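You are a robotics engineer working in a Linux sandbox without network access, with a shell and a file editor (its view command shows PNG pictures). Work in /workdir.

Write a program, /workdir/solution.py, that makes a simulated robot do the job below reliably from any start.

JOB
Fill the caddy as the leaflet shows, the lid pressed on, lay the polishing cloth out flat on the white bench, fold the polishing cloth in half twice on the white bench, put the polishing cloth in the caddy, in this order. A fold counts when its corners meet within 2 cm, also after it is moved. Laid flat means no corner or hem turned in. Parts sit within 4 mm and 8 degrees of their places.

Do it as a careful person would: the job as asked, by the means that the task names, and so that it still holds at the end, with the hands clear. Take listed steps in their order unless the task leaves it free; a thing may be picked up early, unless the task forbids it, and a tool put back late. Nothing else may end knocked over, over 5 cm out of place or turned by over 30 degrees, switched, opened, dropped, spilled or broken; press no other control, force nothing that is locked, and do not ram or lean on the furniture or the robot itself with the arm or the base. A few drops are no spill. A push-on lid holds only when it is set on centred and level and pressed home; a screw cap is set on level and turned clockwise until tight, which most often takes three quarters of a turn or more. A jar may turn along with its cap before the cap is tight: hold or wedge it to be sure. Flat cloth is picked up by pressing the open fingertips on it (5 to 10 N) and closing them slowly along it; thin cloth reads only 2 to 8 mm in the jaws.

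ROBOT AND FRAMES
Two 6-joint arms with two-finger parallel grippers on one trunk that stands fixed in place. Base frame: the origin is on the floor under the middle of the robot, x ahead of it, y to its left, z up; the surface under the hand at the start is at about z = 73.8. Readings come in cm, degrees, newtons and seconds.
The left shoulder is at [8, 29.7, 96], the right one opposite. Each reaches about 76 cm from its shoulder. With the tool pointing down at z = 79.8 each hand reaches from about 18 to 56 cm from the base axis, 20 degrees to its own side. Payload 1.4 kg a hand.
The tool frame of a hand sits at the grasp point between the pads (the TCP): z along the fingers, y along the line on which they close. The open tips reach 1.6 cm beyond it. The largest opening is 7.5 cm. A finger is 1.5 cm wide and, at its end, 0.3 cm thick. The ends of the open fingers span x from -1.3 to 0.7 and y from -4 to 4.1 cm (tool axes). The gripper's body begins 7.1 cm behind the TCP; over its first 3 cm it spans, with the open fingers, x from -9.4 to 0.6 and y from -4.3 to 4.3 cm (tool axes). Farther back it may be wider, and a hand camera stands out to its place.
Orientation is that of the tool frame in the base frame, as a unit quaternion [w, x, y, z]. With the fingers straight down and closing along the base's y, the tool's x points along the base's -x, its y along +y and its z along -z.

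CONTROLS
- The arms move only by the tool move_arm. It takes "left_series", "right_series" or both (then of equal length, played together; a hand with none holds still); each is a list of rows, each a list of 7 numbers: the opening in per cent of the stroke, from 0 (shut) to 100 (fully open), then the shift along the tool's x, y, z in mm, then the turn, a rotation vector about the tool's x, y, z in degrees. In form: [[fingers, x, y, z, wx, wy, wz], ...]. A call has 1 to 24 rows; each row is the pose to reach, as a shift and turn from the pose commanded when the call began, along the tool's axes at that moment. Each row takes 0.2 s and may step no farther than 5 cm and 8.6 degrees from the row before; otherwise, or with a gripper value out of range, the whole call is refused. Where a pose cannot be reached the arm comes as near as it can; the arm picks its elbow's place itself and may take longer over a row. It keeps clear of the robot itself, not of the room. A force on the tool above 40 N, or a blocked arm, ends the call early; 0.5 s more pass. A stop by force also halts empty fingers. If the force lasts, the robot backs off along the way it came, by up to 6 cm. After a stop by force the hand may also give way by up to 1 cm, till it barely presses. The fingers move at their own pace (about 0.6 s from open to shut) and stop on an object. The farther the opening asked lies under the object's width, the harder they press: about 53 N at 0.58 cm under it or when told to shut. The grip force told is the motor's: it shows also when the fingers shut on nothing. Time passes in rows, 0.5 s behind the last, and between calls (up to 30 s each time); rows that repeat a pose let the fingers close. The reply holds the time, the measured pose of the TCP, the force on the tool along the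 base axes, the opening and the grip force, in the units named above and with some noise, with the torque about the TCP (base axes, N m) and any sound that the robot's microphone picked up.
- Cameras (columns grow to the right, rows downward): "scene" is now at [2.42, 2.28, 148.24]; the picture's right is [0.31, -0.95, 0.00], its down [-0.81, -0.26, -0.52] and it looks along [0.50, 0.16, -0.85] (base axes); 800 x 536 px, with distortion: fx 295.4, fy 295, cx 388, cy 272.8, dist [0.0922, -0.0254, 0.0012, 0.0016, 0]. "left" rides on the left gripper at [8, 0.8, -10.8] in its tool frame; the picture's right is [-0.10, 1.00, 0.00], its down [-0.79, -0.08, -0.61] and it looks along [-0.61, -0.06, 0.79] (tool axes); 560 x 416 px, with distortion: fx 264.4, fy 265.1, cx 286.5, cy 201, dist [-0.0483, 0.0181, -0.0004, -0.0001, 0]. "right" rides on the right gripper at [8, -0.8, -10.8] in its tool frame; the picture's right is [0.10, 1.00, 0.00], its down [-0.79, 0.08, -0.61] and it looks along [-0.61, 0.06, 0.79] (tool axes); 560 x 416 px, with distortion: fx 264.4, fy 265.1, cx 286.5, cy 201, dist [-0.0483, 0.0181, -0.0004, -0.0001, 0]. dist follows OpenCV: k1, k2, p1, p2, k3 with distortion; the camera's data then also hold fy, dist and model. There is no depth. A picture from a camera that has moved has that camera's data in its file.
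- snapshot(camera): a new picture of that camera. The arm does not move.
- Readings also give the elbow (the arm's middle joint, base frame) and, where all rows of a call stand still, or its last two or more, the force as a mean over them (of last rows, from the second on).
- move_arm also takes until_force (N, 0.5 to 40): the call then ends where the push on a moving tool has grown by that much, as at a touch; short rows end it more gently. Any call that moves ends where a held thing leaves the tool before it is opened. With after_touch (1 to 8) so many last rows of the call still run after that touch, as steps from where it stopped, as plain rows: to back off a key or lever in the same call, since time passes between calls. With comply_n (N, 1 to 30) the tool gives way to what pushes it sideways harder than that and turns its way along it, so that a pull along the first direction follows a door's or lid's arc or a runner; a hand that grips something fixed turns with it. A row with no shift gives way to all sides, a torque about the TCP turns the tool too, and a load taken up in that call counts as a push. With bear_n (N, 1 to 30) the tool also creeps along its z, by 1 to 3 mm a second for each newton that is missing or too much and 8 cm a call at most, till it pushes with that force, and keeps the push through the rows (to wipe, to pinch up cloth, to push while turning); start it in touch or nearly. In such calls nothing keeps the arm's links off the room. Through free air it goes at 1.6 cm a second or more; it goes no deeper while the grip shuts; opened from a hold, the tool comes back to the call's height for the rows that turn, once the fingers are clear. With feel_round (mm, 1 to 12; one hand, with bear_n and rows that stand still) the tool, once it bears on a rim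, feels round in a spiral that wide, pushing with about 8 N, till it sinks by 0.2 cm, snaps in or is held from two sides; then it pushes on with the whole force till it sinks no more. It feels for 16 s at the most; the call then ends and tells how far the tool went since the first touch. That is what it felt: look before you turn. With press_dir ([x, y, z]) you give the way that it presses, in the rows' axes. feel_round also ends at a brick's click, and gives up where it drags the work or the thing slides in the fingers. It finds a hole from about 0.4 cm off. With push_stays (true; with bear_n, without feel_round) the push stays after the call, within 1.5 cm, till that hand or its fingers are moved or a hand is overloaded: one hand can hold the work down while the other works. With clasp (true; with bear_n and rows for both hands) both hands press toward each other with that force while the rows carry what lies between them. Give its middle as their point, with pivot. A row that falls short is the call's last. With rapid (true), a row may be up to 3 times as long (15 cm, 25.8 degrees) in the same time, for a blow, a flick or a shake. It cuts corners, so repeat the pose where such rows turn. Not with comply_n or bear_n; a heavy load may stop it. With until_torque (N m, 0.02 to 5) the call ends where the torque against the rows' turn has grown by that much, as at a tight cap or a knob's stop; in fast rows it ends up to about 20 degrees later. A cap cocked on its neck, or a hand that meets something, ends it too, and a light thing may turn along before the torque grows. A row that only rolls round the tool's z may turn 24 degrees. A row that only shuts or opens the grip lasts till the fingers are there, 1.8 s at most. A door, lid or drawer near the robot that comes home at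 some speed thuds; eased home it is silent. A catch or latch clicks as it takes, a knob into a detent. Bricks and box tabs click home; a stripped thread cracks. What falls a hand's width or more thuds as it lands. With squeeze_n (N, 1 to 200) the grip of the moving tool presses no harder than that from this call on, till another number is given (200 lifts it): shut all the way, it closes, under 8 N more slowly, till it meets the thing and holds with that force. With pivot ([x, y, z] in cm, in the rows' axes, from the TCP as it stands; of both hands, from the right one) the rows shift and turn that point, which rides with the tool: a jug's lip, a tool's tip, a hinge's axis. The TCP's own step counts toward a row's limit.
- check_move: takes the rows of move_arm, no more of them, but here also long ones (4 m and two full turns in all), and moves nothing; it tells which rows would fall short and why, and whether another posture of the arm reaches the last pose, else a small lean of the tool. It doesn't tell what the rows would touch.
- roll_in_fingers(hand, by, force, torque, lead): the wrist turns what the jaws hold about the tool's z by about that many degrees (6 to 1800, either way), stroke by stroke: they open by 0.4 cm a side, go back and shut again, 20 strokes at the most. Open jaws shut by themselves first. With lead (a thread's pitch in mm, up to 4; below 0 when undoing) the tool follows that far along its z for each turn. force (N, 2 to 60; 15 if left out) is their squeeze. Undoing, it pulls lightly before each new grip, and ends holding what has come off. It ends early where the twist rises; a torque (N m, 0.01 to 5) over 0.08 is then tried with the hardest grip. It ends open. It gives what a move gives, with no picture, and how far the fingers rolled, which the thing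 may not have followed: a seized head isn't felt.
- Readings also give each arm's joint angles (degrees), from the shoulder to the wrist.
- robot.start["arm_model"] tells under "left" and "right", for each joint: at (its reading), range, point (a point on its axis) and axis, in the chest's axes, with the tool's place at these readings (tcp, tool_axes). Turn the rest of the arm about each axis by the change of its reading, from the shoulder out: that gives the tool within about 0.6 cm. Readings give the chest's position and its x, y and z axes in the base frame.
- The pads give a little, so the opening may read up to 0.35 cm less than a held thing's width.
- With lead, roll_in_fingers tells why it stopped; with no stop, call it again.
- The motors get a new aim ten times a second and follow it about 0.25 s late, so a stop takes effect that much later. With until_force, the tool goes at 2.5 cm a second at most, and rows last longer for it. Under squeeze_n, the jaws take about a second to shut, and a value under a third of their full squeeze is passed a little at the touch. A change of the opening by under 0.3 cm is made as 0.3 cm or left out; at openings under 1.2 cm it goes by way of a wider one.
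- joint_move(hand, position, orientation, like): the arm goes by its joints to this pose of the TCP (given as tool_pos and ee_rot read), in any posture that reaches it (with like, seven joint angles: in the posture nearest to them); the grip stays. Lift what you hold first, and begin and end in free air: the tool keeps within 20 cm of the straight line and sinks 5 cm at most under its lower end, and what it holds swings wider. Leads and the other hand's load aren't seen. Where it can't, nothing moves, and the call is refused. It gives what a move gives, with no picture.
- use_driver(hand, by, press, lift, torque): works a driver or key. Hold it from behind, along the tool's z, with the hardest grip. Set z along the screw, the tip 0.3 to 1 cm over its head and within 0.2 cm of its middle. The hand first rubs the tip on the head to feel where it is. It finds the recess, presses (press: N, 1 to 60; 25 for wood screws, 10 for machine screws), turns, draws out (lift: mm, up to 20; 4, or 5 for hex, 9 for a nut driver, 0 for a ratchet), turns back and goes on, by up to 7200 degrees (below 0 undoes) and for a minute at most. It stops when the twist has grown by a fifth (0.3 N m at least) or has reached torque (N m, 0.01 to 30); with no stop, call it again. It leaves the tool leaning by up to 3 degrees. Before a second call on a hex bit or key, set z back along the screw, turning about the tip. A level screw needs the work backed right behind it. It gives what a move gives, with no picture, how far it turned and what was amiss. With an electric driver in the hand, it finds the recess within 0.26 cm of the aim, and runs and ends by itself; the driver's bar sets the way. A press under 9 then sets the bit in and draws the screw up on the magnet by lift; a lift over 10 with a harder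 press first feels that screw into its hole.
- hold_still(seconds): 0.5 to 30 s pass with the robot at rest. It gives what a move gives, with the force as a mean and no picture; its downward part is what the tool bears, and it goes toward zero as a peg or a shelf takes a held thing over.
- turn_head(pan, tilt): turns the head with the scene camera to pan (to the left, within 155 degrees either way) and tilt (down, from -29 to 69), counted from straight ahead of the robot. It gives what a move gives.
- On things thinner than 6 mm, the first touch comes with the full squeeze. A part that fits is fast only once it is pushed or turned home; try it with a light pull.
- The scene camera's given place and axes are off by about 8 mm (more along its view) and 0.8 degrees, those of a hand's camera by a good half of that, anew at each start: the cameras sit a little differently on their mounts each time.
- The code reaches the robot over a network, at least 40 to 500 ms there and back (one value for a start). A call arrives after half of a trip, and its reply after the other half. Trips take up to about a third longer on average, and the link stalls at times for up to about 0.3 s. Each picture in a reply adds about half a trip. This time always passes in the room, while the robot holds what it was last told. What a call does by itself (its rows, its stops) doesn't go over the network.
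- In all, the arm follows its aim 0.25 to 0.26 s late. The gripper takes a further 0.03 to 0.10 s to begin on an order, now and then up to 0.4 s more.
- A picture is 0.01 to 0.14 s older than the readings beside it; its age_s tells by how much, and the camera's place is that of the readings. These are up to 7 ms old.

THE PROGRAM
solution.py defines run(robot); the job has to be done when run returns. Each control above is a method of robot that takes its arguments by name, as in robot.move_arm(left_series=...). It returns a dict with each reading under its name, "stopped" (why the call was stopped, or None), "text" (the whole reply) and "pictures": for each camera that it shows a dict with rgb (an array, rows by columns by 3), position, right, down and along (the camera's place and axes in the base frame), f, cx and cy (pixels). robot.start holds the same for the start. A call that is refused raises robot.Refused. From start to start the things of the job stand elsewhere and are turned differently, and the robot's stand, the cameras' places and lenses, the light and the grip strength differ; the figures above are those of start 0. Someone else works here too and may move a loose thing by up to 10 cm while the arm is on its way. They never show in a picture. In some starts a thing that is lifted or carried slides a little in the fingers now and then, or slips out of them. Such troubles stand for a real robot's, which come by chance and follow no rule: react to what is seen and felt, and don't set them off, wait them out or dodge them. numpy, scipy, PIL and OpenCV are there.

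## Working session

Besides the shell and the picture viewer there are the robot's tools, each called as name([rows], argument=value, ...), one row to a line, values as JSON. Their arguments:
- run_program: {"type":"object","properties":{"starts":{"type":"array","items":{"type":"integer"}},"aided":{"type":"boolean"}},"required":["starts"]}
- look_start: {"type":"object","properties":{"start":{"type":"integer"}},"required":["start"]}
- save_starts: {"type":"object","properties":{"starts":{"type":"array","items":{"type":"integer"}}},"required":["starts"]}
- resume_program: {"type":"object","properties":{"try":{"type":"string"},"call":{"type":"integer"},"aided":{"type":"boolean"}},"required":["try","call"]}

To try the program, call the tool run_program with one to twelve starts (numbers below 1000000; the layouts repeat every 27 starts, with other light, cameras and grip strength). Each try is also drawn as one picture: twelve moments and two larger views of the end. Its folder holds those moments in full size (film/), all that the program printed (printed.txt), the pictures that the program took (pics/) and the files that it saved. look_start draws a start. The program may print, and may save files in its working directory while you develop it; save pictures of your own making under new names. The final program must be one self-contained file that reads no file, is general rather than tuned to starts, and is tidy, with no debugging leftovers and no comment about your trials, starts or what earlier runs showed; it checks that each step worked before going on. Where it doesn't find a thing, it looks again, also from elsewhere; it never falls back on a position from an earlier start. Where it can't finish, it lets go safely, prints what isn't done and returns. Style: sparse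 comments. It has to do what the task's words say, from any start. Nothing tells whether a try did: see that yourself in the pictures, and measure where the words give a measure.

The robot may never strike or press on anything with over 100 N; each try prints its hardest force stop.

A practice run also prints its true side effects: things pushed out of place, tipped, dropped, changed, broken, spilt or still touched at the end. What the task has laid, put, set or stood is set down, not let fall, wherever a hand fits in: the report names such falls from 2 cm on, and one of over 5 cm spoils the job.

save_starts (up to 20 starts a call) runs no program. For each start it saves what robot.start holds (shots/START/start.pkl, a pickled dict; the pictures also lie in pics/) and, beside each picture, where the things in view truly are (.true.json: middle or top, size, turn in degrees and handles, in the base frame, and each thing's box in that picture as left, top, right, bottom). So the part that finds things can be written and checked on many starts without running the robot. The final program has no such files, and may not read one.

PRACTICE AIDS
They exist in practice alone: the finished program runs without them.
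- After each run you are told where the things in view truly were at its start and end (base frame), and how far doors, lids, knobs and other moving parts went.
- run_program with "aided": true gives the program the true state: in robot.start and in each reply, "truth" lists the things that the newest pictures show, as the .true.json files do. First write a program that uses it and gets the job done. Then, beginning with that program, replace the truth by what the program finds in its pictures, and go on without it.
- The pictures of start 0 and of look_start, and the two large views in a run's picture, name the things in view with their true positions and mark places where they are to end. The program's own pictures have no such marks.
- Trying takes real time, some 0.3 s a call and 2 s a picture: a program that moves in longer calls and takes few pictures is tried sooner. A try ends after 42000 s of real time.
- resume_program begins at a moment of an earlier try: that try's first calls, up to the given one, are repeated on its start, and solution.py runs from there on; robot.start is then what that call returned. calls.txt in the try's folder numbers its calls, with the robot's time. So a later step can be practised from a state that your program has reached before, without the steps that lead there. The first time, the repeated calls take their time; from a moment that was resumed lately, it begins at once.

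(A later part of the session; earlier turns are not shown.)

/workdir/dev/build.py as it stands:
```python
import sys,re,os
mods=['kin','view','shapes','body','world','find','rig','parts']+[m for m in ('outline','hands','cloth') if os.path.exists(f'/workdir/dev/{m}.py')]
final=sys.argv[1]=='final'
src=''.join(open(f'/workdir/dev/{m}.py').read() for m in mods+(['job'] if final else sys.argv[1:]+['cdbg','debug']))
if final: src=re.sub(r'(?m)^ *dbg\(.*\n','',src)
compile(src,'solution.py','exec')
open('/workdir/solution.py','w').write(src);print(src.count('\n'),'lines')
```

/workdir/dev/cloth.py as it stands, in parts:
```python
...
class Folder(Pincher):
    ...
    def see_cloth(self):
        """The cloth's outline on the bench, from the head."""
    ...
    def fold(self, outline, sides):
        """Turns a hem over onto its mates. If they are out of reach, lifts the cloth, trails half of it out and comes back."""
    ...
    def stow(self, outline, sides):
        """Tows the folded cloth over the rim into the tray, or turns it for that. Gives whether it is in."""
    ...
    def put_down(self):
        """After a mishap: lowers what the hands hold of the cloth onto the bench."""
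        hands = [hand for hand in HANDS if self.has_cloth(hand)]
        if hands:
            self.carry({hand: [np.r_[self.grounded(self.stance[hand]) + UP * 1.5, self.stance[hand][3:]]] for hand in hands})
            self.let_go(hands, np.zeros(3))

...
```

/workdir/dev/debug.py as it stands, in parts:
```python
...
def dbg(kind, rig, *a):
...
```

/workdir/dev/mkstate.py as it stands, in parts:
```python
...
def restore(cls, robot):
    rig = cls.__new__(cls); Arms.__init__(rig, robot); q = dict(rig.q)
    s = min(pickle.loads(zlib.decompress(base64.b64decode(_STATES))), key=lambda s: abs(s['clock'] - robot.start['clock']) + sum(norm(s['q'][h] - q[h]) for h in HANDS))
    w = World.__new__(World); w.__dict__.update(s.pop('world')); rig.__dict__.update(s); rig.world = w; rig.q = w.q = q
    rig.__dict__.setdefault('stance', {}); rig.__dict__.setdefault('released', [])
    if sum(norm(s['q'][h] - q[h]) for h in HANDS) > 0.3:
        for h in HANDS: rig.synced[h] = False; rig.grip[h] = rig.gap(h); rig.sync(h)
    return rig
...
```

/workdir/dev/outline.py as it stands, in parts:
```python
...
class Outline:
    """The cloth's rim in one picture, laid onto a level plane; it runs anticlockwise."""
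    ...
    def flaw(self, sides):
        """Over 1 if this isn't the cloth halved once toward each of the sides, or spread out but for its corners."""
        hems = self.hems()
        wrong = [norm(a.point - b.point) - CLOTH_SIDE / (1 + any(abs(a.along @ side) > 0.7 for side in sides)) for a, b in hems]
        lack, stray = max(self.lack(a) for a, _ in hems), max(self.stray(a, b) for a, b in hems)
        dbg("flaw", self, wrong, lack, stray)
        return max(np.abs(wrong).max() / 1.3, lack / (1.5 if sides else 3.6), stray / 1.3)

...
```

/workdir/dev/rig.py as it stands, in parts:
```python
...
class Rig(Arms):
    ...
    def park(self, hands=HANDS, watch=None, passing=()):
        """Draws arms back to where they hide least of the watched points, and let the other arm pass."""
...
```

```bash
cd /workdir/dev && cat cdbg.py ll && cat outline.py
```

```text
def _DL(rig, p):
    a = apply(inv(rig.bench), p); return np.round(np.stack([a[..., 0] + BENCH_HALF[0], BENCH_HALF[1] - a[..., 1], a[..., 2]], -1), 1)
def _corners(rig):
    c = _D.truth.get('polishing cloth')
    if not c or 'own_corners' not in c: return None
    return np.array(c['own_corners']) + apply(rig.world.place('caddy'), UP * 1.5) - _D.truth['caddy']['centre']
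def _meet(P):
    if P is None: return ''
    D = spatial.distance.cdist(P, P)
    return 'MEET %s all %.1f xy %.1f' % (np.round(min([D[0, 1], D[2, 3]], [D[0, 3], D[1, 2]], key=max), 1), D.max(), spatial.distance.pdist(P[:, :2]).max())
def dbg_flaw(o, *m): o.measures = m
def dbg_cloth(rig, o, sides):
    v = _D.view; S = 6
    d, l = np.meshgrid(np.arange(47, -3, -1 / S), np.arange(-1, 64, 1 / S), indexing='ij')
    im = sample(v.rgb, v.project(apply(rig.bench, np.stack([d - BENCH_HALF[0], BENCH_HALF[1] - l, 0 * d], -1))))
    def px(p): a = _DL(rig, v.at_height(v.project(p), rig.world.level)); return np.array([int((a[1] + 1) * S), int((47 - a[0]) * S)])
    for t in o.vertices(): cv2.putText(im, '%.0f' % (100 * t.square), tuple(px(t.point - t.inward * 2) + [-8, 4]), 0, 0.45, (255, 0, 0), 1)
    P = _corners(rig); f = o.flaw(sides)
    for k, p in enumerate(P if P is not None else []):
        cv2.circle(im, tuple(px(p)), 2, (0, 0, 255), -1); cv2.putText(im, str(k), tuple(px(p) + [3, -3]), 0, 0.4, (0, 0, 255), 1)
    dbg('image', rig, 'top', im)
    say('CLOTH', len(sides), 'area %.2f' % (o.area / CLOTH_SIDE ** 2), 'flaw', float(f), *[np.round(m, 1) for m in o.measures if f < 3], *(('open', _D.truth['polishing cloth']['lies_open'], np.round(P[:, 2] - rig.world.level, 1) if f < 3 else '', _meet(P) if sides else '') if P is not None else ()))
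    if f < 1.5 or not getattr(_D, 'once', 0): _D.once = 1; dbg('stage', rig, 's%d' % _D.calls); _D.notes.pop()
    _D.notes.append('%s%.0f' % ('aFG'[len(sides)], 100 * o.area / CLOTH_SIDE ** 2))
    _D.n = getattr(_D, 'n', 0) + 1
    if _D.n > globals().get('MAXN', 99) or (globals().get('STRICT') and sides and f > 1): raise KeyError('enough')
def dbg_close(rig, v, o): o.view = v
def dbg_corner(rig, o, c, f):
    im = sample(o.view.rgb, o.view.project(plane_grid(o.plane, o.half, o.CELL)))
    def px(p): return tuple(np.round((apply(inv(o.plane), p)[:2] + o.half) / o.CELL).astype(int)[::-1].tolist())
    cv2.circle(im, px(c.point), 2, (255, 0, 0), -1)
    for leg in (f.along, f.inward) if f else []: cv2.line(im, px(f.point), px(f.point + 6 * leg), (0, 0, 255), 1)
    P = _corners(rig); b = ''; A = np.array([c.along, c.inward, UP])
    if P is not None and f:
        low = P[P[:, 2] < rig.world.level + 2.5]; b = (f.point - low[np.argmin(norm((low - f.point) * LEVEL))]) if len(low) else np.zeros(3)
        _D.bias = {**getattr(_D, 'bias', {}), o.view.hand: b * LEVEL * (norm(b * LEVEL) < 2)}; b = np.round(A @ b, 1)
    say('  corner', f and np.round(A @ (f.point - c.point), 1)[:2], 'seen-true', b)
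    cv2.imwrite('k%03d.jpg' % _D.calls, im[::-1, ::-1, ::-1])
def dbg_hold(rig, value, cost, hold): say('  hold', float(value), float(cost), *['%s %s %.2f' % (h[0], _DL(rig, t.point)[:2], getattr(t, 'square', 9)) for h, t in hold.items()])
def _ways(rig, ways): return ['%s %s>%s roll %.0f>%.0f tilt %d bank %d lean %s' % (h[0], *[_DL(rig, s[:3])[:2].round().astype(int) for s in w[[0, -1]]], *[s[3] - heading(s[:3] - arm_root(h)) for s in w[[0, -1]]], w[0, 4], w[-1, 5], rig.reach(h, w[-1])[1]) for h, w in (ways or {}).items()]
def dbg_lay(rig, cost, ways): say('  lay', float(cost), *_ways(rig, ways))
def dbg_half(rig, S): _D.half = {h: '%.1f/%.0f' % (rig.gap(h), rig.state[h + '_finger_force']) for h in S}
def dbg_pinch(rig, S): say('  pinch', *['%s %s %.2f %s' % (h[0], _D.half[h], rig.gap(h), s[3:].round()) for h, s in S.items()], getattr(_D, 'level', ''))
def _fmt(v): return '[' + ' '.join('%.1f' % x for x in v) + ']'
def dbg_mates(rig, mates): _D.mates = mates
def dbg_down(rig, mates):
    _D.mates = mates = mates or _D.mates
    for h, m in mates.items() if globals().get('DOWN') else []:
        v = rig.look(h); cv2.imwrite('p%03d.jpg' % _D.calls, v.rgb[:, :, ::-1]); P = _corners(rig); t = rig.tips(h); A = np.array([m.along, m.inward, UP])
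        if len(mates) == 1: A = rot_z(rig.stance[h][3]).T
        if P is None: continue
        near = [k for k in range(4) if norm((P[k] - t) * LEVEL) < (11 if len(mates) > 1 else 30) and P[k, 2] > t[2] - 14]
        say('  DOWN', h[0], 'z %.1f' % (t[2] - rig.world.level), rig.gap(h), *['%d%s' % (k, np.round(A @ (P[k] + getattr(_D, 'bias', {}).get(h, 0) - rig.grounded(t)), 1)) for k in near], _meet(P) if len(near) > 1 else '')
def dbg_end(rig):
    rig.look(); say('END', _meet(_corners(rig))); _D.notes.append(_meet(_corners(rig)))
def dbg_tell(rig, tag, azimuth, hands):
    if not globals().get('DOWN'): return
    for h in hands: v = rig.look(h); cv2.imwrite('m%03d.jpg' % _D.calls, v.rgb[:, :, ::-1])
    P = _corners(rig); A = np.array([toward(azimuth + 90), toward(azimuth), UP])
    if P is not None: say('T', tag, *['%.2f' % rig.gap(h) for h in HANDS], *[_fmt(A @ (p - rig.grounded(P.mean(0)))) for p in P], _meet(P))
def dbg_lack(rig, lack):
    P = _corners(rig); say('  lack', lack, *(['D %.1f/%.1f z' % (norm((P[0] - P[2])[:2]), norm((P[1] - P[3])[:2])), _fmt(P[:, 2] - rig.world.level), np.argmin(norm(P - rig.tips(_D.view.hand)))] if P is not None else []))
def dbg_level(rig, b): _D.level = ' '.join('%.1f' % v for v in b.values())
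def dbg_tow(rig, hand):
    v = rig.look(hand) if rig.grip[hand] else _D.view; cv2.imwrite('p%03d.jpg' % _D.calls, v.rgb[:, :, ::-1]); P = _corners(rig)
    if P is not None: say('  TOW', rig.gap(hand), _fmt(apply(inv(rig.world.place('caddy')), P.mean(0)) - TRAY_MIDDLE), _meet(P))
#!/bin/bash
d=$(ls -d /workdir/runs/* | tail -1); grep -v 'follow\|route\| obs \|s touch\|STAGE' $d/log.txt | cut -c1-${1:-190}
rm -f /workdir/v/a.png; n=$(basename $d); python sh.py ${2:-6} ${3:-0.9} ${n%%_*}:${n##*start}:m 2>/dev/null


# ---------------------------------------------------------------- the cloth's outline

CLOTH_SIDE = 29.7
LEVEL = np.array([1.0, 1.0, 0.0])


def left_of(v):
    return np.cross(UP, v)


class Vertex:
    """A tip of the outline; square tells how much it looks like a free corner of the cloth."""

    def __init__(self, index, point, inward, square):
        self.index, self.point, self.inward, self.square = index, point, inward, square


class Corner:
    """A square corner, with the ways along one of its hems and inward from that hem."""

    def __init__(self, point, along, inward):
        self.point, self.along, self.inward = point, along, inward
        self.diagonal = unit(along + inward)

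    def at(self, along, inward, up=0.0):
        return self.point + self.along * along + self.inward * inward + UP * up

    def turned(self):
        return Corner(self.point, self.inward, self.along)


def hems_of(quad):
    """Each side's two corners, anticlockwise."""
    return [(Corner(a, unit(b - a), left_of(unit(b - a))), Corner(b, unit(a - b), left_of(unit(b - a))))
            for a, b in zip(quad, np.roll(quad, -1, 0))]


class Outline:
    """The cloth's rim in one picture, laid onto a level plane; it runs anticlockwise."""

    CELL, STEP = 0.125, 0.25

    def __init__(self, view, plane, half, bare):
        self.plane, self.half = plane, np.array(half, float)
        grid = plane_grid(plane, half, self.CELL)
        px = view.project(grid)
        self.known = view.shows(px) & (apply(inv(view.T), grid)[..., 2] > 1) & (sample(np.float32(bare), px) > 0.5)
        r, g, b = cv2.split(view.smooth / view.white.astype(np.float32))
        rich = (np.minimum(r, g) - b) / (0.5 * (r + g) + 0.04)
        rough = cloth_mask(view, bare & view.clear)
        full = np.median(rich[rough]) if rough.any() else 1.0
        near = cv2.dilate(np.uint8(rough), np.ones((5, 5), np.uint8))
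        self.mask = ndimage.binary_fill_holes((sample(rich * near, px) > 0.42 * full) & self.known)
        shade = np.log(sample(r + g, px) + 0.05)
        self.relief = ndimage.gaussian_gradient_magnitude(shade, 1.5) / self.CELL
        self.area = self.mask.sum() * self.CELL ** 2
        self.inside = cv2.distanceTransform(np.uint8(np.pad(self.known, 1)), cv2.DIST_L2, 3)[1:-1, 1:-1] * self.CELL
        rims = cv2.findContours(np.uint8(self.mask), cv2.RETR_EXTERNAL, cv2.CHAIN_APPROX_NONE)[0]
        self.rims = [self.trace(rim) for rim in sorted(rims, key=cv2.contourArea, reverse=True) if len(rim) > 50]
        self.points, self.seen = self.rims[0] if self.rims else (np.zeros((0, 3)), np.zeros(0, bool))

    def trace(self, rim):
        cells = rim[::-1 if cv2.contourArea(rim, True) > 0 else 1, 0, ::-1].astype(float)
        cells = ndimage.gaussian_filter1d(cells, 1.2, axis=0, mode="wrap")
        run = np.r_[0, np.cumsum(norm(np.diff(cells, axis=0)))] * self.CELL
        cells = np.column_stack([np.interp(np.arange(0, run[-1], self.STEP), run, c) for c in cells.T])
        return self.place(cells), sample(self.inside, cells[:, ::-1]) > 0.4

    def place(self, cells):
        return apply(self.plane, np.c_[cells * self.CELL - self.half, np.zeros(len(cells))])

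    def cells(self, points):
        return ((apply(inv(self.plane), points)[..., :2] + self.half) / self.CELL)[..., ::-1]

    def share(self, points):
        """How many of these points show, and how many of those show cloth, as shares."""
        px = self.cells(points)
        known = sample(self.inside, px) > 0.2
        return known.mean(), (sample(np.float32(self.mask), px) * known).sum() / max(known.sum(), 1)

    def stretch(self, index, first, last):
        return self.points[(index + np.arange(round(first / self.STEP), round(last / self.STEP) + 1)) % len(self.points)]

    def vertices(self):
        P, found = self.points, []
        legs = [unit(np.roll(P, -k * 10, 0) - P) for k in (1, -1)]
        bend = np.degrees(np.arctan2(np.cross(legs[0], legs[1])[:, 2], (legs[0] * legs[1]).sum(1))) % 360
        for i in np.flatnonzero((bend == ndimage.minimum_filter1d(bend, 17, mode="wrap")) & (bend < 145) & self.seen):
            ahead, behind = self.stretch(i, 0.75, 6), self.stretch(i, -6, -0.75)[::-1]
            ways = [unit(leg[-1] - leg[0]) for leg in (ahead, behind)]
            crooked = max(np.abs((leg - leg[0]) @ left_of(way)).max() for leg, way in zip((ahead, behind), ways))
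            angle = np.degrees(np.arccos(ways[0] @ ways[1]))
            flaws = ((angle - 90) / 16) ** 2 + ((bend[i] - 94) / 18) ** 2 + (crooked / 0.4) ** 2
            found.append(Vertex(i, P[i], unit(legs[0][i] + legs[1][i]), 1 / (1 + flaws)))
        return found

    def bulge(self, a, b):
        """How far the rim strays from the straight line between two vertices."""
        count = len(self.points)
        between = self.points[(a.index + np.linspace(0, wrap(b.index - a.index, count), 40).astype(int)) % count]
        return np.abs((between - a.point) @ left_of(unit(b.point - a.point))).max()

    def quad(self):
        """The corners, anticlockwise, of the four straight sides that fit the rim best."""
        P, normals, offsets = self.points, [], []
        way = unit(np.roll(P, -8, 0) - np.roll(P, 8, 0))
        yaw = np.degrees(np.angle(np.exp(4j * np.arctan2(way[:, 1], way[:, 0])).sum())) / 4
        for along in map(toward, yaw + np.arange(0, 360, 90)):
            x, y = (P[way @ along >= min(0.8, np.sort(way @ along)[-3])] @ axis for axis in (along, left_of(along)))
            slope, offset = 0.0, np.median(y)
            for scale in (1.0, 0.5, 0.3):
                slope, offset = np.polyfit(x, y, 1, w=1 / np.hypot(scale, y - slope * x - offset))
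            normals.append((left_of(along) - slope * along)[:2])
            offsets.append(offset)
        return np.array([np.r_[np.linalg.pinv([normals[k - 1], normals[k]]) @ [offsets[k - 1], offsets[k]], P[0, 2]] for k in range(4)])

    def hems(self):
        return hems_of(self.quad())

    def hem(self, side):
        return min(self.hems(), key=lambda ends: ends[0].inward @ side)

    def lack(self, corner):
        """How far the cloth stays behind a square corner, along its diagonal."""
        return min(((P - corner.point) @ corner.diagonal).min() for P, _ in self.rims)

    def stray(self, a, b):
        """How far the rim strays from the side between two corners, apart from its ends."""
        run, off = np.array([a.along, a.inward]) @ (self.points - a.point).T
        return np.abs(off[(run > 5.5) & (run < norm(a.point - b.point) - 5.5) & (off < 7)]).max(initial=0)

    def ruffle(self, a, b):
        """How much a ridge or edge shows along the inside of a side, as where the hem is turned in."""
        band = np.array([[a.at(run, off) for off in np.arange(1.2, 6, 0.2)] for run in np.linspace(3, norm(a.point - b.point) - 3, 30)])
        return np.median(sample(self.relief, self.cells(band)).max(1))

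    def flaw(self, sides):
        """Over 1 if this isn't the cloth halved once toward each of the sides, or spread out but for its corners."""
        hems = self.hems()
        wrong = [norm(a.point - b.point) - CLOTH_SIDE / (1 + any(abs(a.along @ side) > 0.7 for side in sides)) for a, b in hems]
        lack, stray = max(self.lack(a) for a, _ in hems), max(self.stray(a, b) for a, b in hems)
        dbg("flaw", self, wrong, lack, stray)
        return max(np.abs(wrong).max() / 1.3, lack / (1.5 if sides else 3.6), stray / 1.3)

    def tip(self, point, inward, within=3.5):
        """The outermost seen point of the rim near this one, or None."""
        best = None
        for P, seen in self.rims:
            depth = (P - point) @ inward
            peak = depth == ndimage.minimum_filter1d(depth, 17, mode="wrap")
            for p in P[peak & ndimage.minimum_filter1d(seen, 3, mode="wrap") & (norm((P - point) * LEVEL) < within)]:
                best = p if best is None or norm(p - point) < norm(best - point) else best
        return best

    def corner(self, near, width=None):
        """Finds a square corner again by its hem and the edges that show at the hem's ends; or gives None."""
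        if not self.rims:
            return None
        P = np.vstack([P[seen] for P, seen in self.rims])
        N = np.vstack([left_of(unit(np.roll(P, -3, 0) - np.roll(P, 3, 0)))[seen] for P, seen in self.rims])
        for band in (6.0, 3.5, 2.0, 1.0, 0.6, 0.5):
            edges = [near, near.turned()] + ([Corner(near.at(width, 0), near.inward, -near.along)] if width else [])
            rows, misses = [np.diag([0.05, 0.05, 6.0])], [np.zeros(3)]
            for edge in edges:
                run, off = np.array([edge.along, edge.inward]) @ (P - edge.point).T
                on = (np.abs(off) < band) & (N @ edge.inward > 0.9) & (run > 1 - band)
                on &= run < (9 if not width else width if edge is near else 5)
                on &= on.sum() >= 5
                if edge is near and not on.any():
                    return None
                weight = 1 / np.hypot(1, run[on] / 4) / np.hypot(1, 3 * off[on] / band) / (1 if edge.point is near.point else 2)
                turn = left_of(P[on] - near.point) @ edge.inward
                rows.append(np.c_[np.tile(edge.inward[:2], (on.sum(), 1)), turn] * weight[:, None])
                misses.append(off[on] * weight)
            dx, dy, turn = np.linalg.lstsq(np.vstack(rows), np.concatenate(misses), rcond=None)[0]
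            near = Corner(near.point + [dx, dy, 0], *np.array([near.along, near.inward]) @ rot_z(np.degrees(turn)).T)
        return near
```

```bash
cd /workdir/dev && cat > c7.py <<'E'

def run(robot):
    rig = restore(Folder, robot); sides = rig.sides
    for _ in range(6):
        outline = rig.see_cloth()
        if sides and outline.flaw(sides) > 2.5: break
        try:
            if len(sides) == 2:
                if rig.stow(outline, sides): break
            else: rig.fold(outline, sides)
        except Slip as slip:
            dbg("slip", rig, slip); rig.put_down()
    rig.park(); dbg("end", rig)
MAXN = 7; DOWN = 1; LIMIT = 1500
E
python build.py state c7 && cat debug.py | head -120 && cat mkstate.py
```

```text
2910 lines


import time as _time, pickle as _pickle, os as _os, traceback as _tb
np.set_printoptions(precision=2, suppress=True, linewidth=200)
_N = {'tin':'beeswax tin','lid':'tin lid','brush':'round wax brush','flask':'small oil flask','cork':'cork block','stand':'brush stand','caddy':'caddy','cloth':'polishing cloth'}
class _D:
    log = None; calls = 0; truth = {}; clock = 0; replies = []; last = {}; notes = []; mates = {}
class Spy:
    def __init__(self, robot):
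        self.r = robot; self.start = robot.start; self.Refused = robot.Refused; self.note(robot.start, 'start', {})
    def note(self, r, name, k):
        t = r.get('truth')
        for x in ((t['things'] if isinstance(t, dict) else t) if t else []):
            _D.truth[x['name'] + ('_top' if 'top' in x else '')] = x
        _D.clock = r.get('clock', _D.clock); _D.last = r
        slim = {a: b for a, b in r.items() if a not in ('pictures', 'text')}
        slim['pictures'] = {c: {a: b for a, b in p.items() if a != 'rgb'} for c, p in r.get('pictures', {}).items()}
        _D.replies.append((name, k, slim))
        odd = {a: b for a, b in slim.items() if b and not a.startswith(('left_', 'right_', 'chest', 'head', 'clock', 'truth', 'pictures', 'arm_model')) and 'joints allow' not in a and 'stops so far' not in a}
        if odd and _D.calls > getattr(_D, 'quiet', 0): _D.quiet = _D.calls + 6 * ('stopped' not in odd); say('  !', str(odd).replace(' hand out of reach, approached as far as the arm can', '')[:110])
    def __getattr__(self, name):
        def f(**k):
            if _time.time() - _D.t0 > globals().get('LIMIT', 3000): raise KeyError('time')
            r = getattr(self.r, name)(**k); _D.calls += 1; self.note(r, name, k); return r
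        return f
def say(*a):
    if _D.log is None: _D.log = open('log.txt', 'w')
    print('%d %.0fs' % (_D.calls, _D.clock), *[('%.2f' % x if isinstance(x, float) else x) for x in a], file=_D.log, flush=True)
def _err(rig, name):
    t = _D.truth.get(_N.get(name))
    if t is None or name not in rig.world.on: return ''
    return 'err %s' % (apply(rig.world.place(name), UP * SHAPES[name].height / 2) - t['centre'])
def dbg(kind, rig, *a):
    if kind == 'follow':
        paths, why = a
        say('    follow', *['%s n%d %s' % (h[0], len(p), rig.q[h] - p[-1][0]) for h, p in paths.items()], why or '')
    elif kind == 'look':
        a[0].n = _D.calls; _D.view = a[0]
        _D.replies[-1][2]['view'] = dict(T=a[0].T, white=getattr(a[0], 'white', None), q=dict(rig.q), bench=rig.bench if 'bench' in rig.world.slot else None, tools={h: rig.tool(h) for h in HANDS}, gaps={h: rig.gap(h) for h in HANDS}, clear=np.packbits(a[0].clear), things={n: rig.world.place(n) for n in rig.world.on})
    elif kind == 'observe':
        view, name, support = a
        say('   obs', view.hand, name, float(support), _err(rig, name))
        if support < 0.62:
            im = view.rgb.copy(); im[~view.clear] //= 2
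            for p in np.round(edge_pixels(view, SHAPES[name], inv(view.T) @ rig.world.place(name))[1]).astype(int): im[p[1]:p[1] + 2, p[0]:p[0] + 2] = (255, 0, 255)
            cv2.imwrite('o%03d_%s.jpg' % (view.n, name), im[:, :, ::-1])
    elif kind == 'track': say('  track', a[0].hand, a[1], float(a[2]), a[3] is not None and a[3][:3, 3], a[3] is not None and a[3][2, 2] < .9 and 'LYING')
    elif kind == 'route': say('   route', a[0], a[1], float(a[2]), a[3])
    elif kind == 'plan':
        b = a[1]; say('PLAN', a[0], float(b[0]), *((b[1], b[2].tilt, b[2].azimuth, b[3], b[4] is not None and b[4][:3, 3]) if len(b) > 2 else a[2:]))
    elif kind == 'at': say('  at', a[1], (rig.tool(a[0]) - a[2])[:3, 3], rig.state[a[0] + '_wrist_force'])
    elif kind == 'align': say('  align', *a)
    elif kind == 'say': say('  ', a[1], rig.tool(a[0])[:3, 3], rig.gap(a[0]), rig.state[a[0] + '_wrist_force'])
    elif kind == 'slip': say('SLIP', a[0]); _D.notes.append('%d:%s' % (_D.calls, a[0]))
    elif kind == 'stage':
        say('STAGE', *a); _D.notes.append('%s@%d' % (a[0], _D.calls))
        _pickle.dump({k: v.__dict__ if k == 'world' else v for k, v in rig.__dict__.items() if k not in ('robot', 'state')}, open('state_%s.pkl' % a[0], 'wb'))
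    elif kind == 'image': cv2.imwrite('c%03d_%s.jpg' % (_D.calls, a[0]), a[1][:, :, ::-1])
    elif 'dbg_' + kind in globals(): globals()['dbg_' + kind](rig, *a)
    else: say(kind, *a)
_run = run
def run(robot):
    t = _D.t0 = _time.time()
    try:
        _run(Spy(robot))
    except Exception:
        say(_tb.format_exc()); print(_tb.format_exc().splitlines()[-1])
    print(' '.join(_D.notes)[-400:], 'real %.0fs' % (_time.time() - t))
    _pickle.dump(_D.replies, open('replies.pkl', 'wb'))
import sys,pickle,base64,zlib,glob,numpy as np
# mkstate run:start:stage ...  -> dev/state.py
S=[]
for a in sys.argv[1:]:
    n,s,st=a.split(':');d=glob.glob(f'/workdir/runs/{int(n):03d}_start{s}*')[0]
    S.append(pickle.load(open(f'{d}/state_{st}.pkl','rb')));S[-1]['clock']=[float(l.split()[1][:-1]) for l in open(d+'/log.txt') if l.strip().endswith('STAGE '+st)][0]
open('/workdir/dev/state.py','w').write('''

import pickle, base64, zlib
_STATES = %r
def restore(cls, robot):
    rig = cls.__new__(cls); Arms.__init__(rig, robot); q = dict(rig.q)
    s = min(pickle.loads(zlib.decompress(base64.b64decode(_STATES))), key=lambda s: abs(s['clock'] - robot.start['clock']) + sum(norm(s['q'][h] - q[h]) for h in HANDS))
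    w = World.__new__(World); w.__dict__.update(s.pop('world')); rig.__dict__.update(s); rig.world = w; rig.q = w.q = q
    rig.__dict__.setdefault('stance', {}); rig.__dict__.setdefault('released', [])
    if sum(norm(s['q'][h] - q[h]) for h in HANDS) > 0.3:
        for h in HANDS: rig.synced[h] = False; rig.grip[h] = rig.gap(h); rig.sync(h)
    return rig
''' % base64.b64encode(zlib.compress(pickle.dumps(S))))
```

resume_program(try="080_start62", call=283, aided=true)

```text
start 62: the program ran to its end; ended at 682 s after 96 calls; force stops 0; side effects: none; picture: runs/096_start62/film.png
truly, at the start (base frame, cm): caddy middle [43.3, -35.8, 74.8], turned 95.0 degrees; beeswax tin middle [40.4, -9.2, 75.5], turned -154.0 degrees; round wax brush middle [62.6, -11.0, 78.8], turned -18.0 degrees; small oil flask middle [43.5, -20.6, 77.4], turned 171.0 degrees; cork block middle [62.1, 7.3, 75.7], turned 7.0 degrees; tin lid middle [54.2, 1.4, 73.8], turned 74.0 degrees; polishing cloth middle [45.7, 29.8, 75.3], its own corners [[49.3, 26.7, 73.4], [53.8, 34.4, 76.4], [46.0, 34.9, 74.5], [32.7, 26.7, 73.4]], 24% lying open; white bench top [60.1, -1.3, 73.3], turned -88.0 degrees; caddy top [47.2, -35.4, 73.9], turned 95.0 degrees; brush stand middle [53.6, -14.5, 74.5], turned -88.0 degrees
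truly, at the end (base frame, cm): caddy middle [43.3, -35.8, 74.8], turned 95.0 degrees; beeswax tin middle [33.1, -43.9, 76.1], turned 151.0 degrees; round wax brush middle [32.6, -38.7, 79.4], turned -83.0 degrees; small oil flask middle [32.3, -34.3, 78.0], turned -144.0 degrees; cork block middle [31.7, -28.9, 76.3], turned -84.0 degrees; tin lid middle [33.1, -43.9, 78.0], turned 10.0 degrees; polishing cloth middle [46.9, -35.0, 74.5], its own corners [[52.2, -27.5, 74.7], [53.3, -27.6, 75.2], [52.5, -27.0, 74.1], [54.0, -28.1, 74.0]], 26% lying open; white bench top [60.1, -1.3, 73.3], turned -88.0 degrees; caddy top [47.2, -35.4, 73.9], turned 95.0 degrees
F51 27:a layer of the cloth stayed behind F51 G26 G25 MEET [1.2 1.9] all 2.0 xy 1.9 real 400s
```

```bash
cd /workdir/dev && ./ll 200; python sh.py 6 0.5 96:62:p; cat sh.py
```

```text
3 526s CLOTH 1 area 0.51 flaw 0.55 [ 0.4  0.2 -0.4  0.5] 0.80 0.40 open 0.51 [0.2 0.5 0.5 0.1] MEET [1.5 1.3] all 30.1 xy 30.1
3 526s   lay 0.04 l [14 53]>[15 26] roll 48>16 tilt 0 bank -50 lean 0
6 536s   corner [0.  0.1] seen-true [-0.3 -0.  -0.4]
15 547s   ! {'stopped': 'stopped in row 2 (left hand): the held thing left the tool; the commanded pose is now the measure
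19 552s   pinch l 1.6/0 0.28 [0. 0. 8.] 1.2
23 556s   DOWN l z 7.7 0.28 0[-5.5 20.6  0.1] 1[-5.3 19.1  0.4] 2[-5.4 -3.   8.2] 3[-6.5 -8.1  0.1] MEET [1.5 9.7] all 28.8 xy 28.8
27 563s SLIP a layer of the cloth stayed behind
29 567s CLOTH 1 area 0.51 flaw 0.97 [ 0.7  0.3 -0.6  0.9] 1.50 0.40 open 0.51 [0.4 0.7 0.1 0.1] MEET [2.1 2.6] all 30.8 xy 30.8
29 567s   lay 1.12 l [15 27]>[14 41] roll 15>21 tilt 12 bank 50 lean 3
31 573s   corner [ 0.6 -0.1] seen-true [ 0.8 -0.1 -0.3]
40 584s   ! {'stopped': 'stopped in row 2 (left hand): the held thing left the tool; the commanded pose is now the measure
44 590s   pinch l 1.7/0 0.28 [-3. 12. -6.] 0.9
48 593s   DOWN l z 7.9 0.28 0[-4.9  2.3  8.8] 1[-4.3  3.6  6.9] 2[ -5.  -21.4   0.1] 3[ -6.7 -19.4   0.1] MEET [2.4 2.6] all 25.9 xy 24.9
52 602s   corner [ 1.9 -0.6] seen-true [0.  0.1 0.1]
54 604s   corner [ 0.1 -0. ] seen-true [0.1 0.1 0.1]
57 607s   DOWN l z 2.3 0.28 0[-4.7 -1.4  2.5] 1[-6.2 -1.3  1.9] 2[-6.2 -1.7  0.1] 3[-7.7  0.3  0.1] MEET [1.6 2.5] all 4.2 xy 3.5
60 612s   DOWN l z 9.1 3.98 0[-4.6 -0.3  0.8] 1[-5.8  0.3  1.9] 2[-6.  -0.   0.1] 3[-7.5  1.9  0.1] MEET [1.7 2.5] all 3.7 xy 3.6
62 616s CLOTH 2 area 0.26 flaw 1.23 [0.6 0.2 0.3 0.7] 1.90 0.40 open 0.26 [0.8 1.9 0.1 0.1] MEET [1.7 2.5] all 3.7 xy 3.6
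62 616s   lay inf
62 616s   lay 0.20 l [18 37]>[18 37] roll 79>-79 tilt 0 bank 0 lean 0
71 640s CLOTH 2 area 0.25 flaw 0.68 [ 0.5  0.5 -0.7 -0.4] 1.00 0.10 open 0.26 [0.7 1.8 0.1 0.1] MEET [1.5 2.5] all 3.2 xy 3.1
71 640s   lay 0.21 r [18 42]>[22 88] roll -32>20 tilt 12 bank 45 lean 1
85 662s   TOW 0.50 [52.4 -4.9 0.0] MEET [1.5 2.6] all 3.2 xy 3.1
87 667s   TOW 0.50 [30.3 -5.2 -0.1] MEET [1.4 2.6] all 3.2 xy 3.1
89 669s   TOW 0.50 [20.4 -5.0 0.7] MEET [2.1 1.5] all 2.5 xy 1.8
91 673s   TOW 0.50 [7.4 -6.4 0.6] MEET [1.2 1.9] all 2.0 xy 1.9
94 678s   TOW 4.00 [7.4 -6.4 0.6] MEET [1.2 1.9] all 2.0 xy 1.9
96 682s END MEET [1.2 1.9] all 2.0 xy 1.9
from lib import *
# sh.py cols scale run:start:call,call ...
ims=[]
for a in sys.argv[3:]:
    n,s,c=a.split(':');d=run_dir(n,s)
    for k in c.split(','):
        if '-' in k and k[0].isdigit():
            lo,hi=map(int,k.split('-'));ks=[x for x in looks(d) if lo<=x<=hi]
        elif k.isdigit(): ks=[int(k)]
        else:
            ims+=[label(cv2.imread(f)[:,:,::-1],os.path.basename(f)[:-4]) for f in sorted(glob.glob(f'{d}/{k}*.jpg'))];continue
        for x in ks:
            im=get_view(d,x).rgb
            if im.shape[1]==800: im=im[20:436,120:680]
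            ims.append(label(im,f'{s}:{x}'))
montage(ims,int(sys.argv[1]),scale=float(sys.argv[2]))
```

View /workdir/runs/096_start62/film.png

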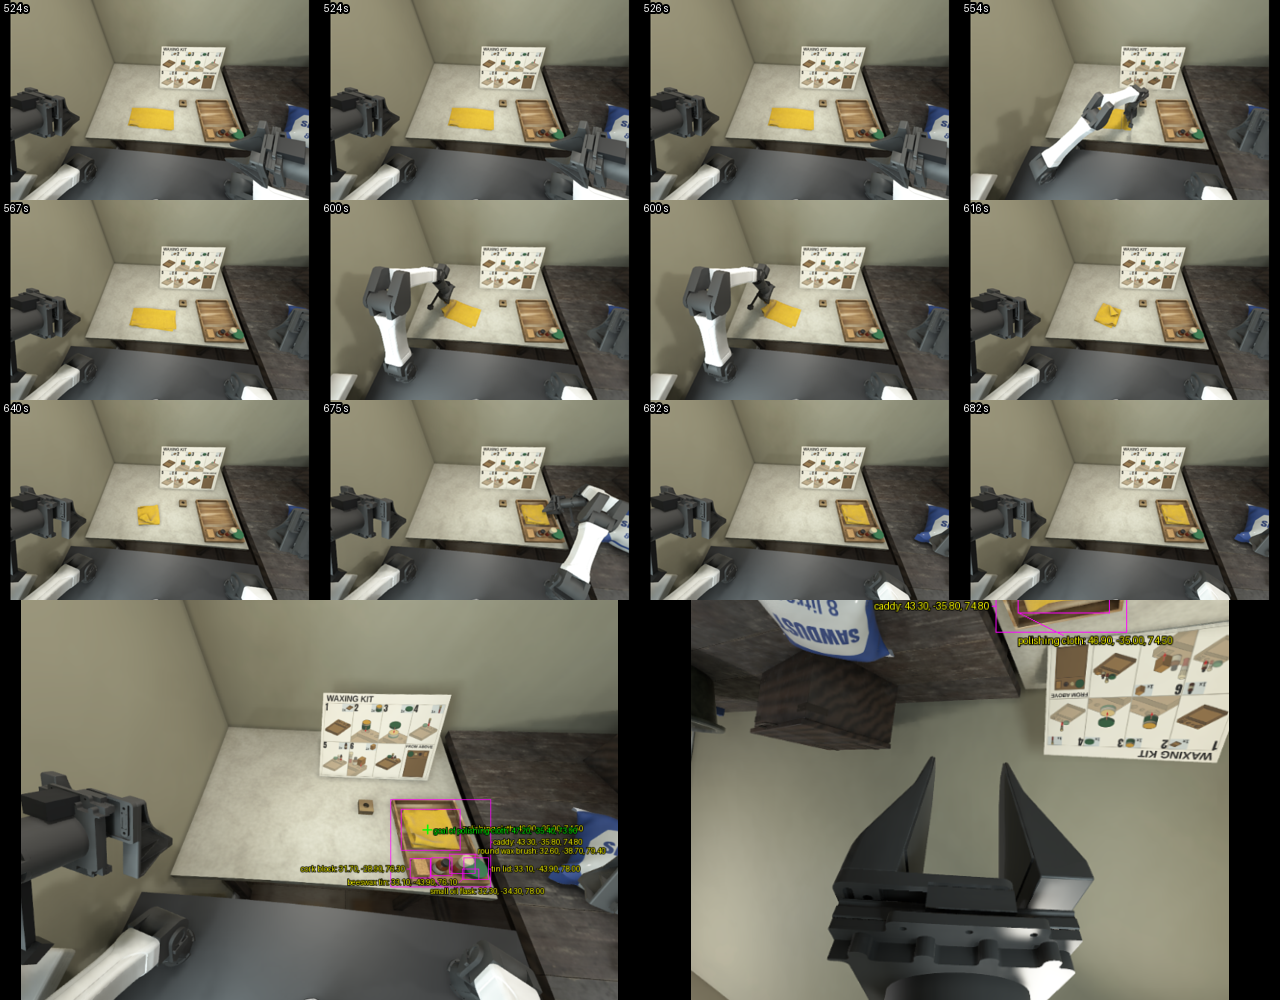

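```bash
cd /workdir/dev && cat > opt.py <<'E'

MAXN = 18; DOWN = 1; LIMIT = 3000
_flaw = Outline.flaw
Outline.flaw = lambda self, sides: _flaw(self, sides) / (2.5 if sides else 1)
E
python build.py job opt
```

```text
2914 lines
```

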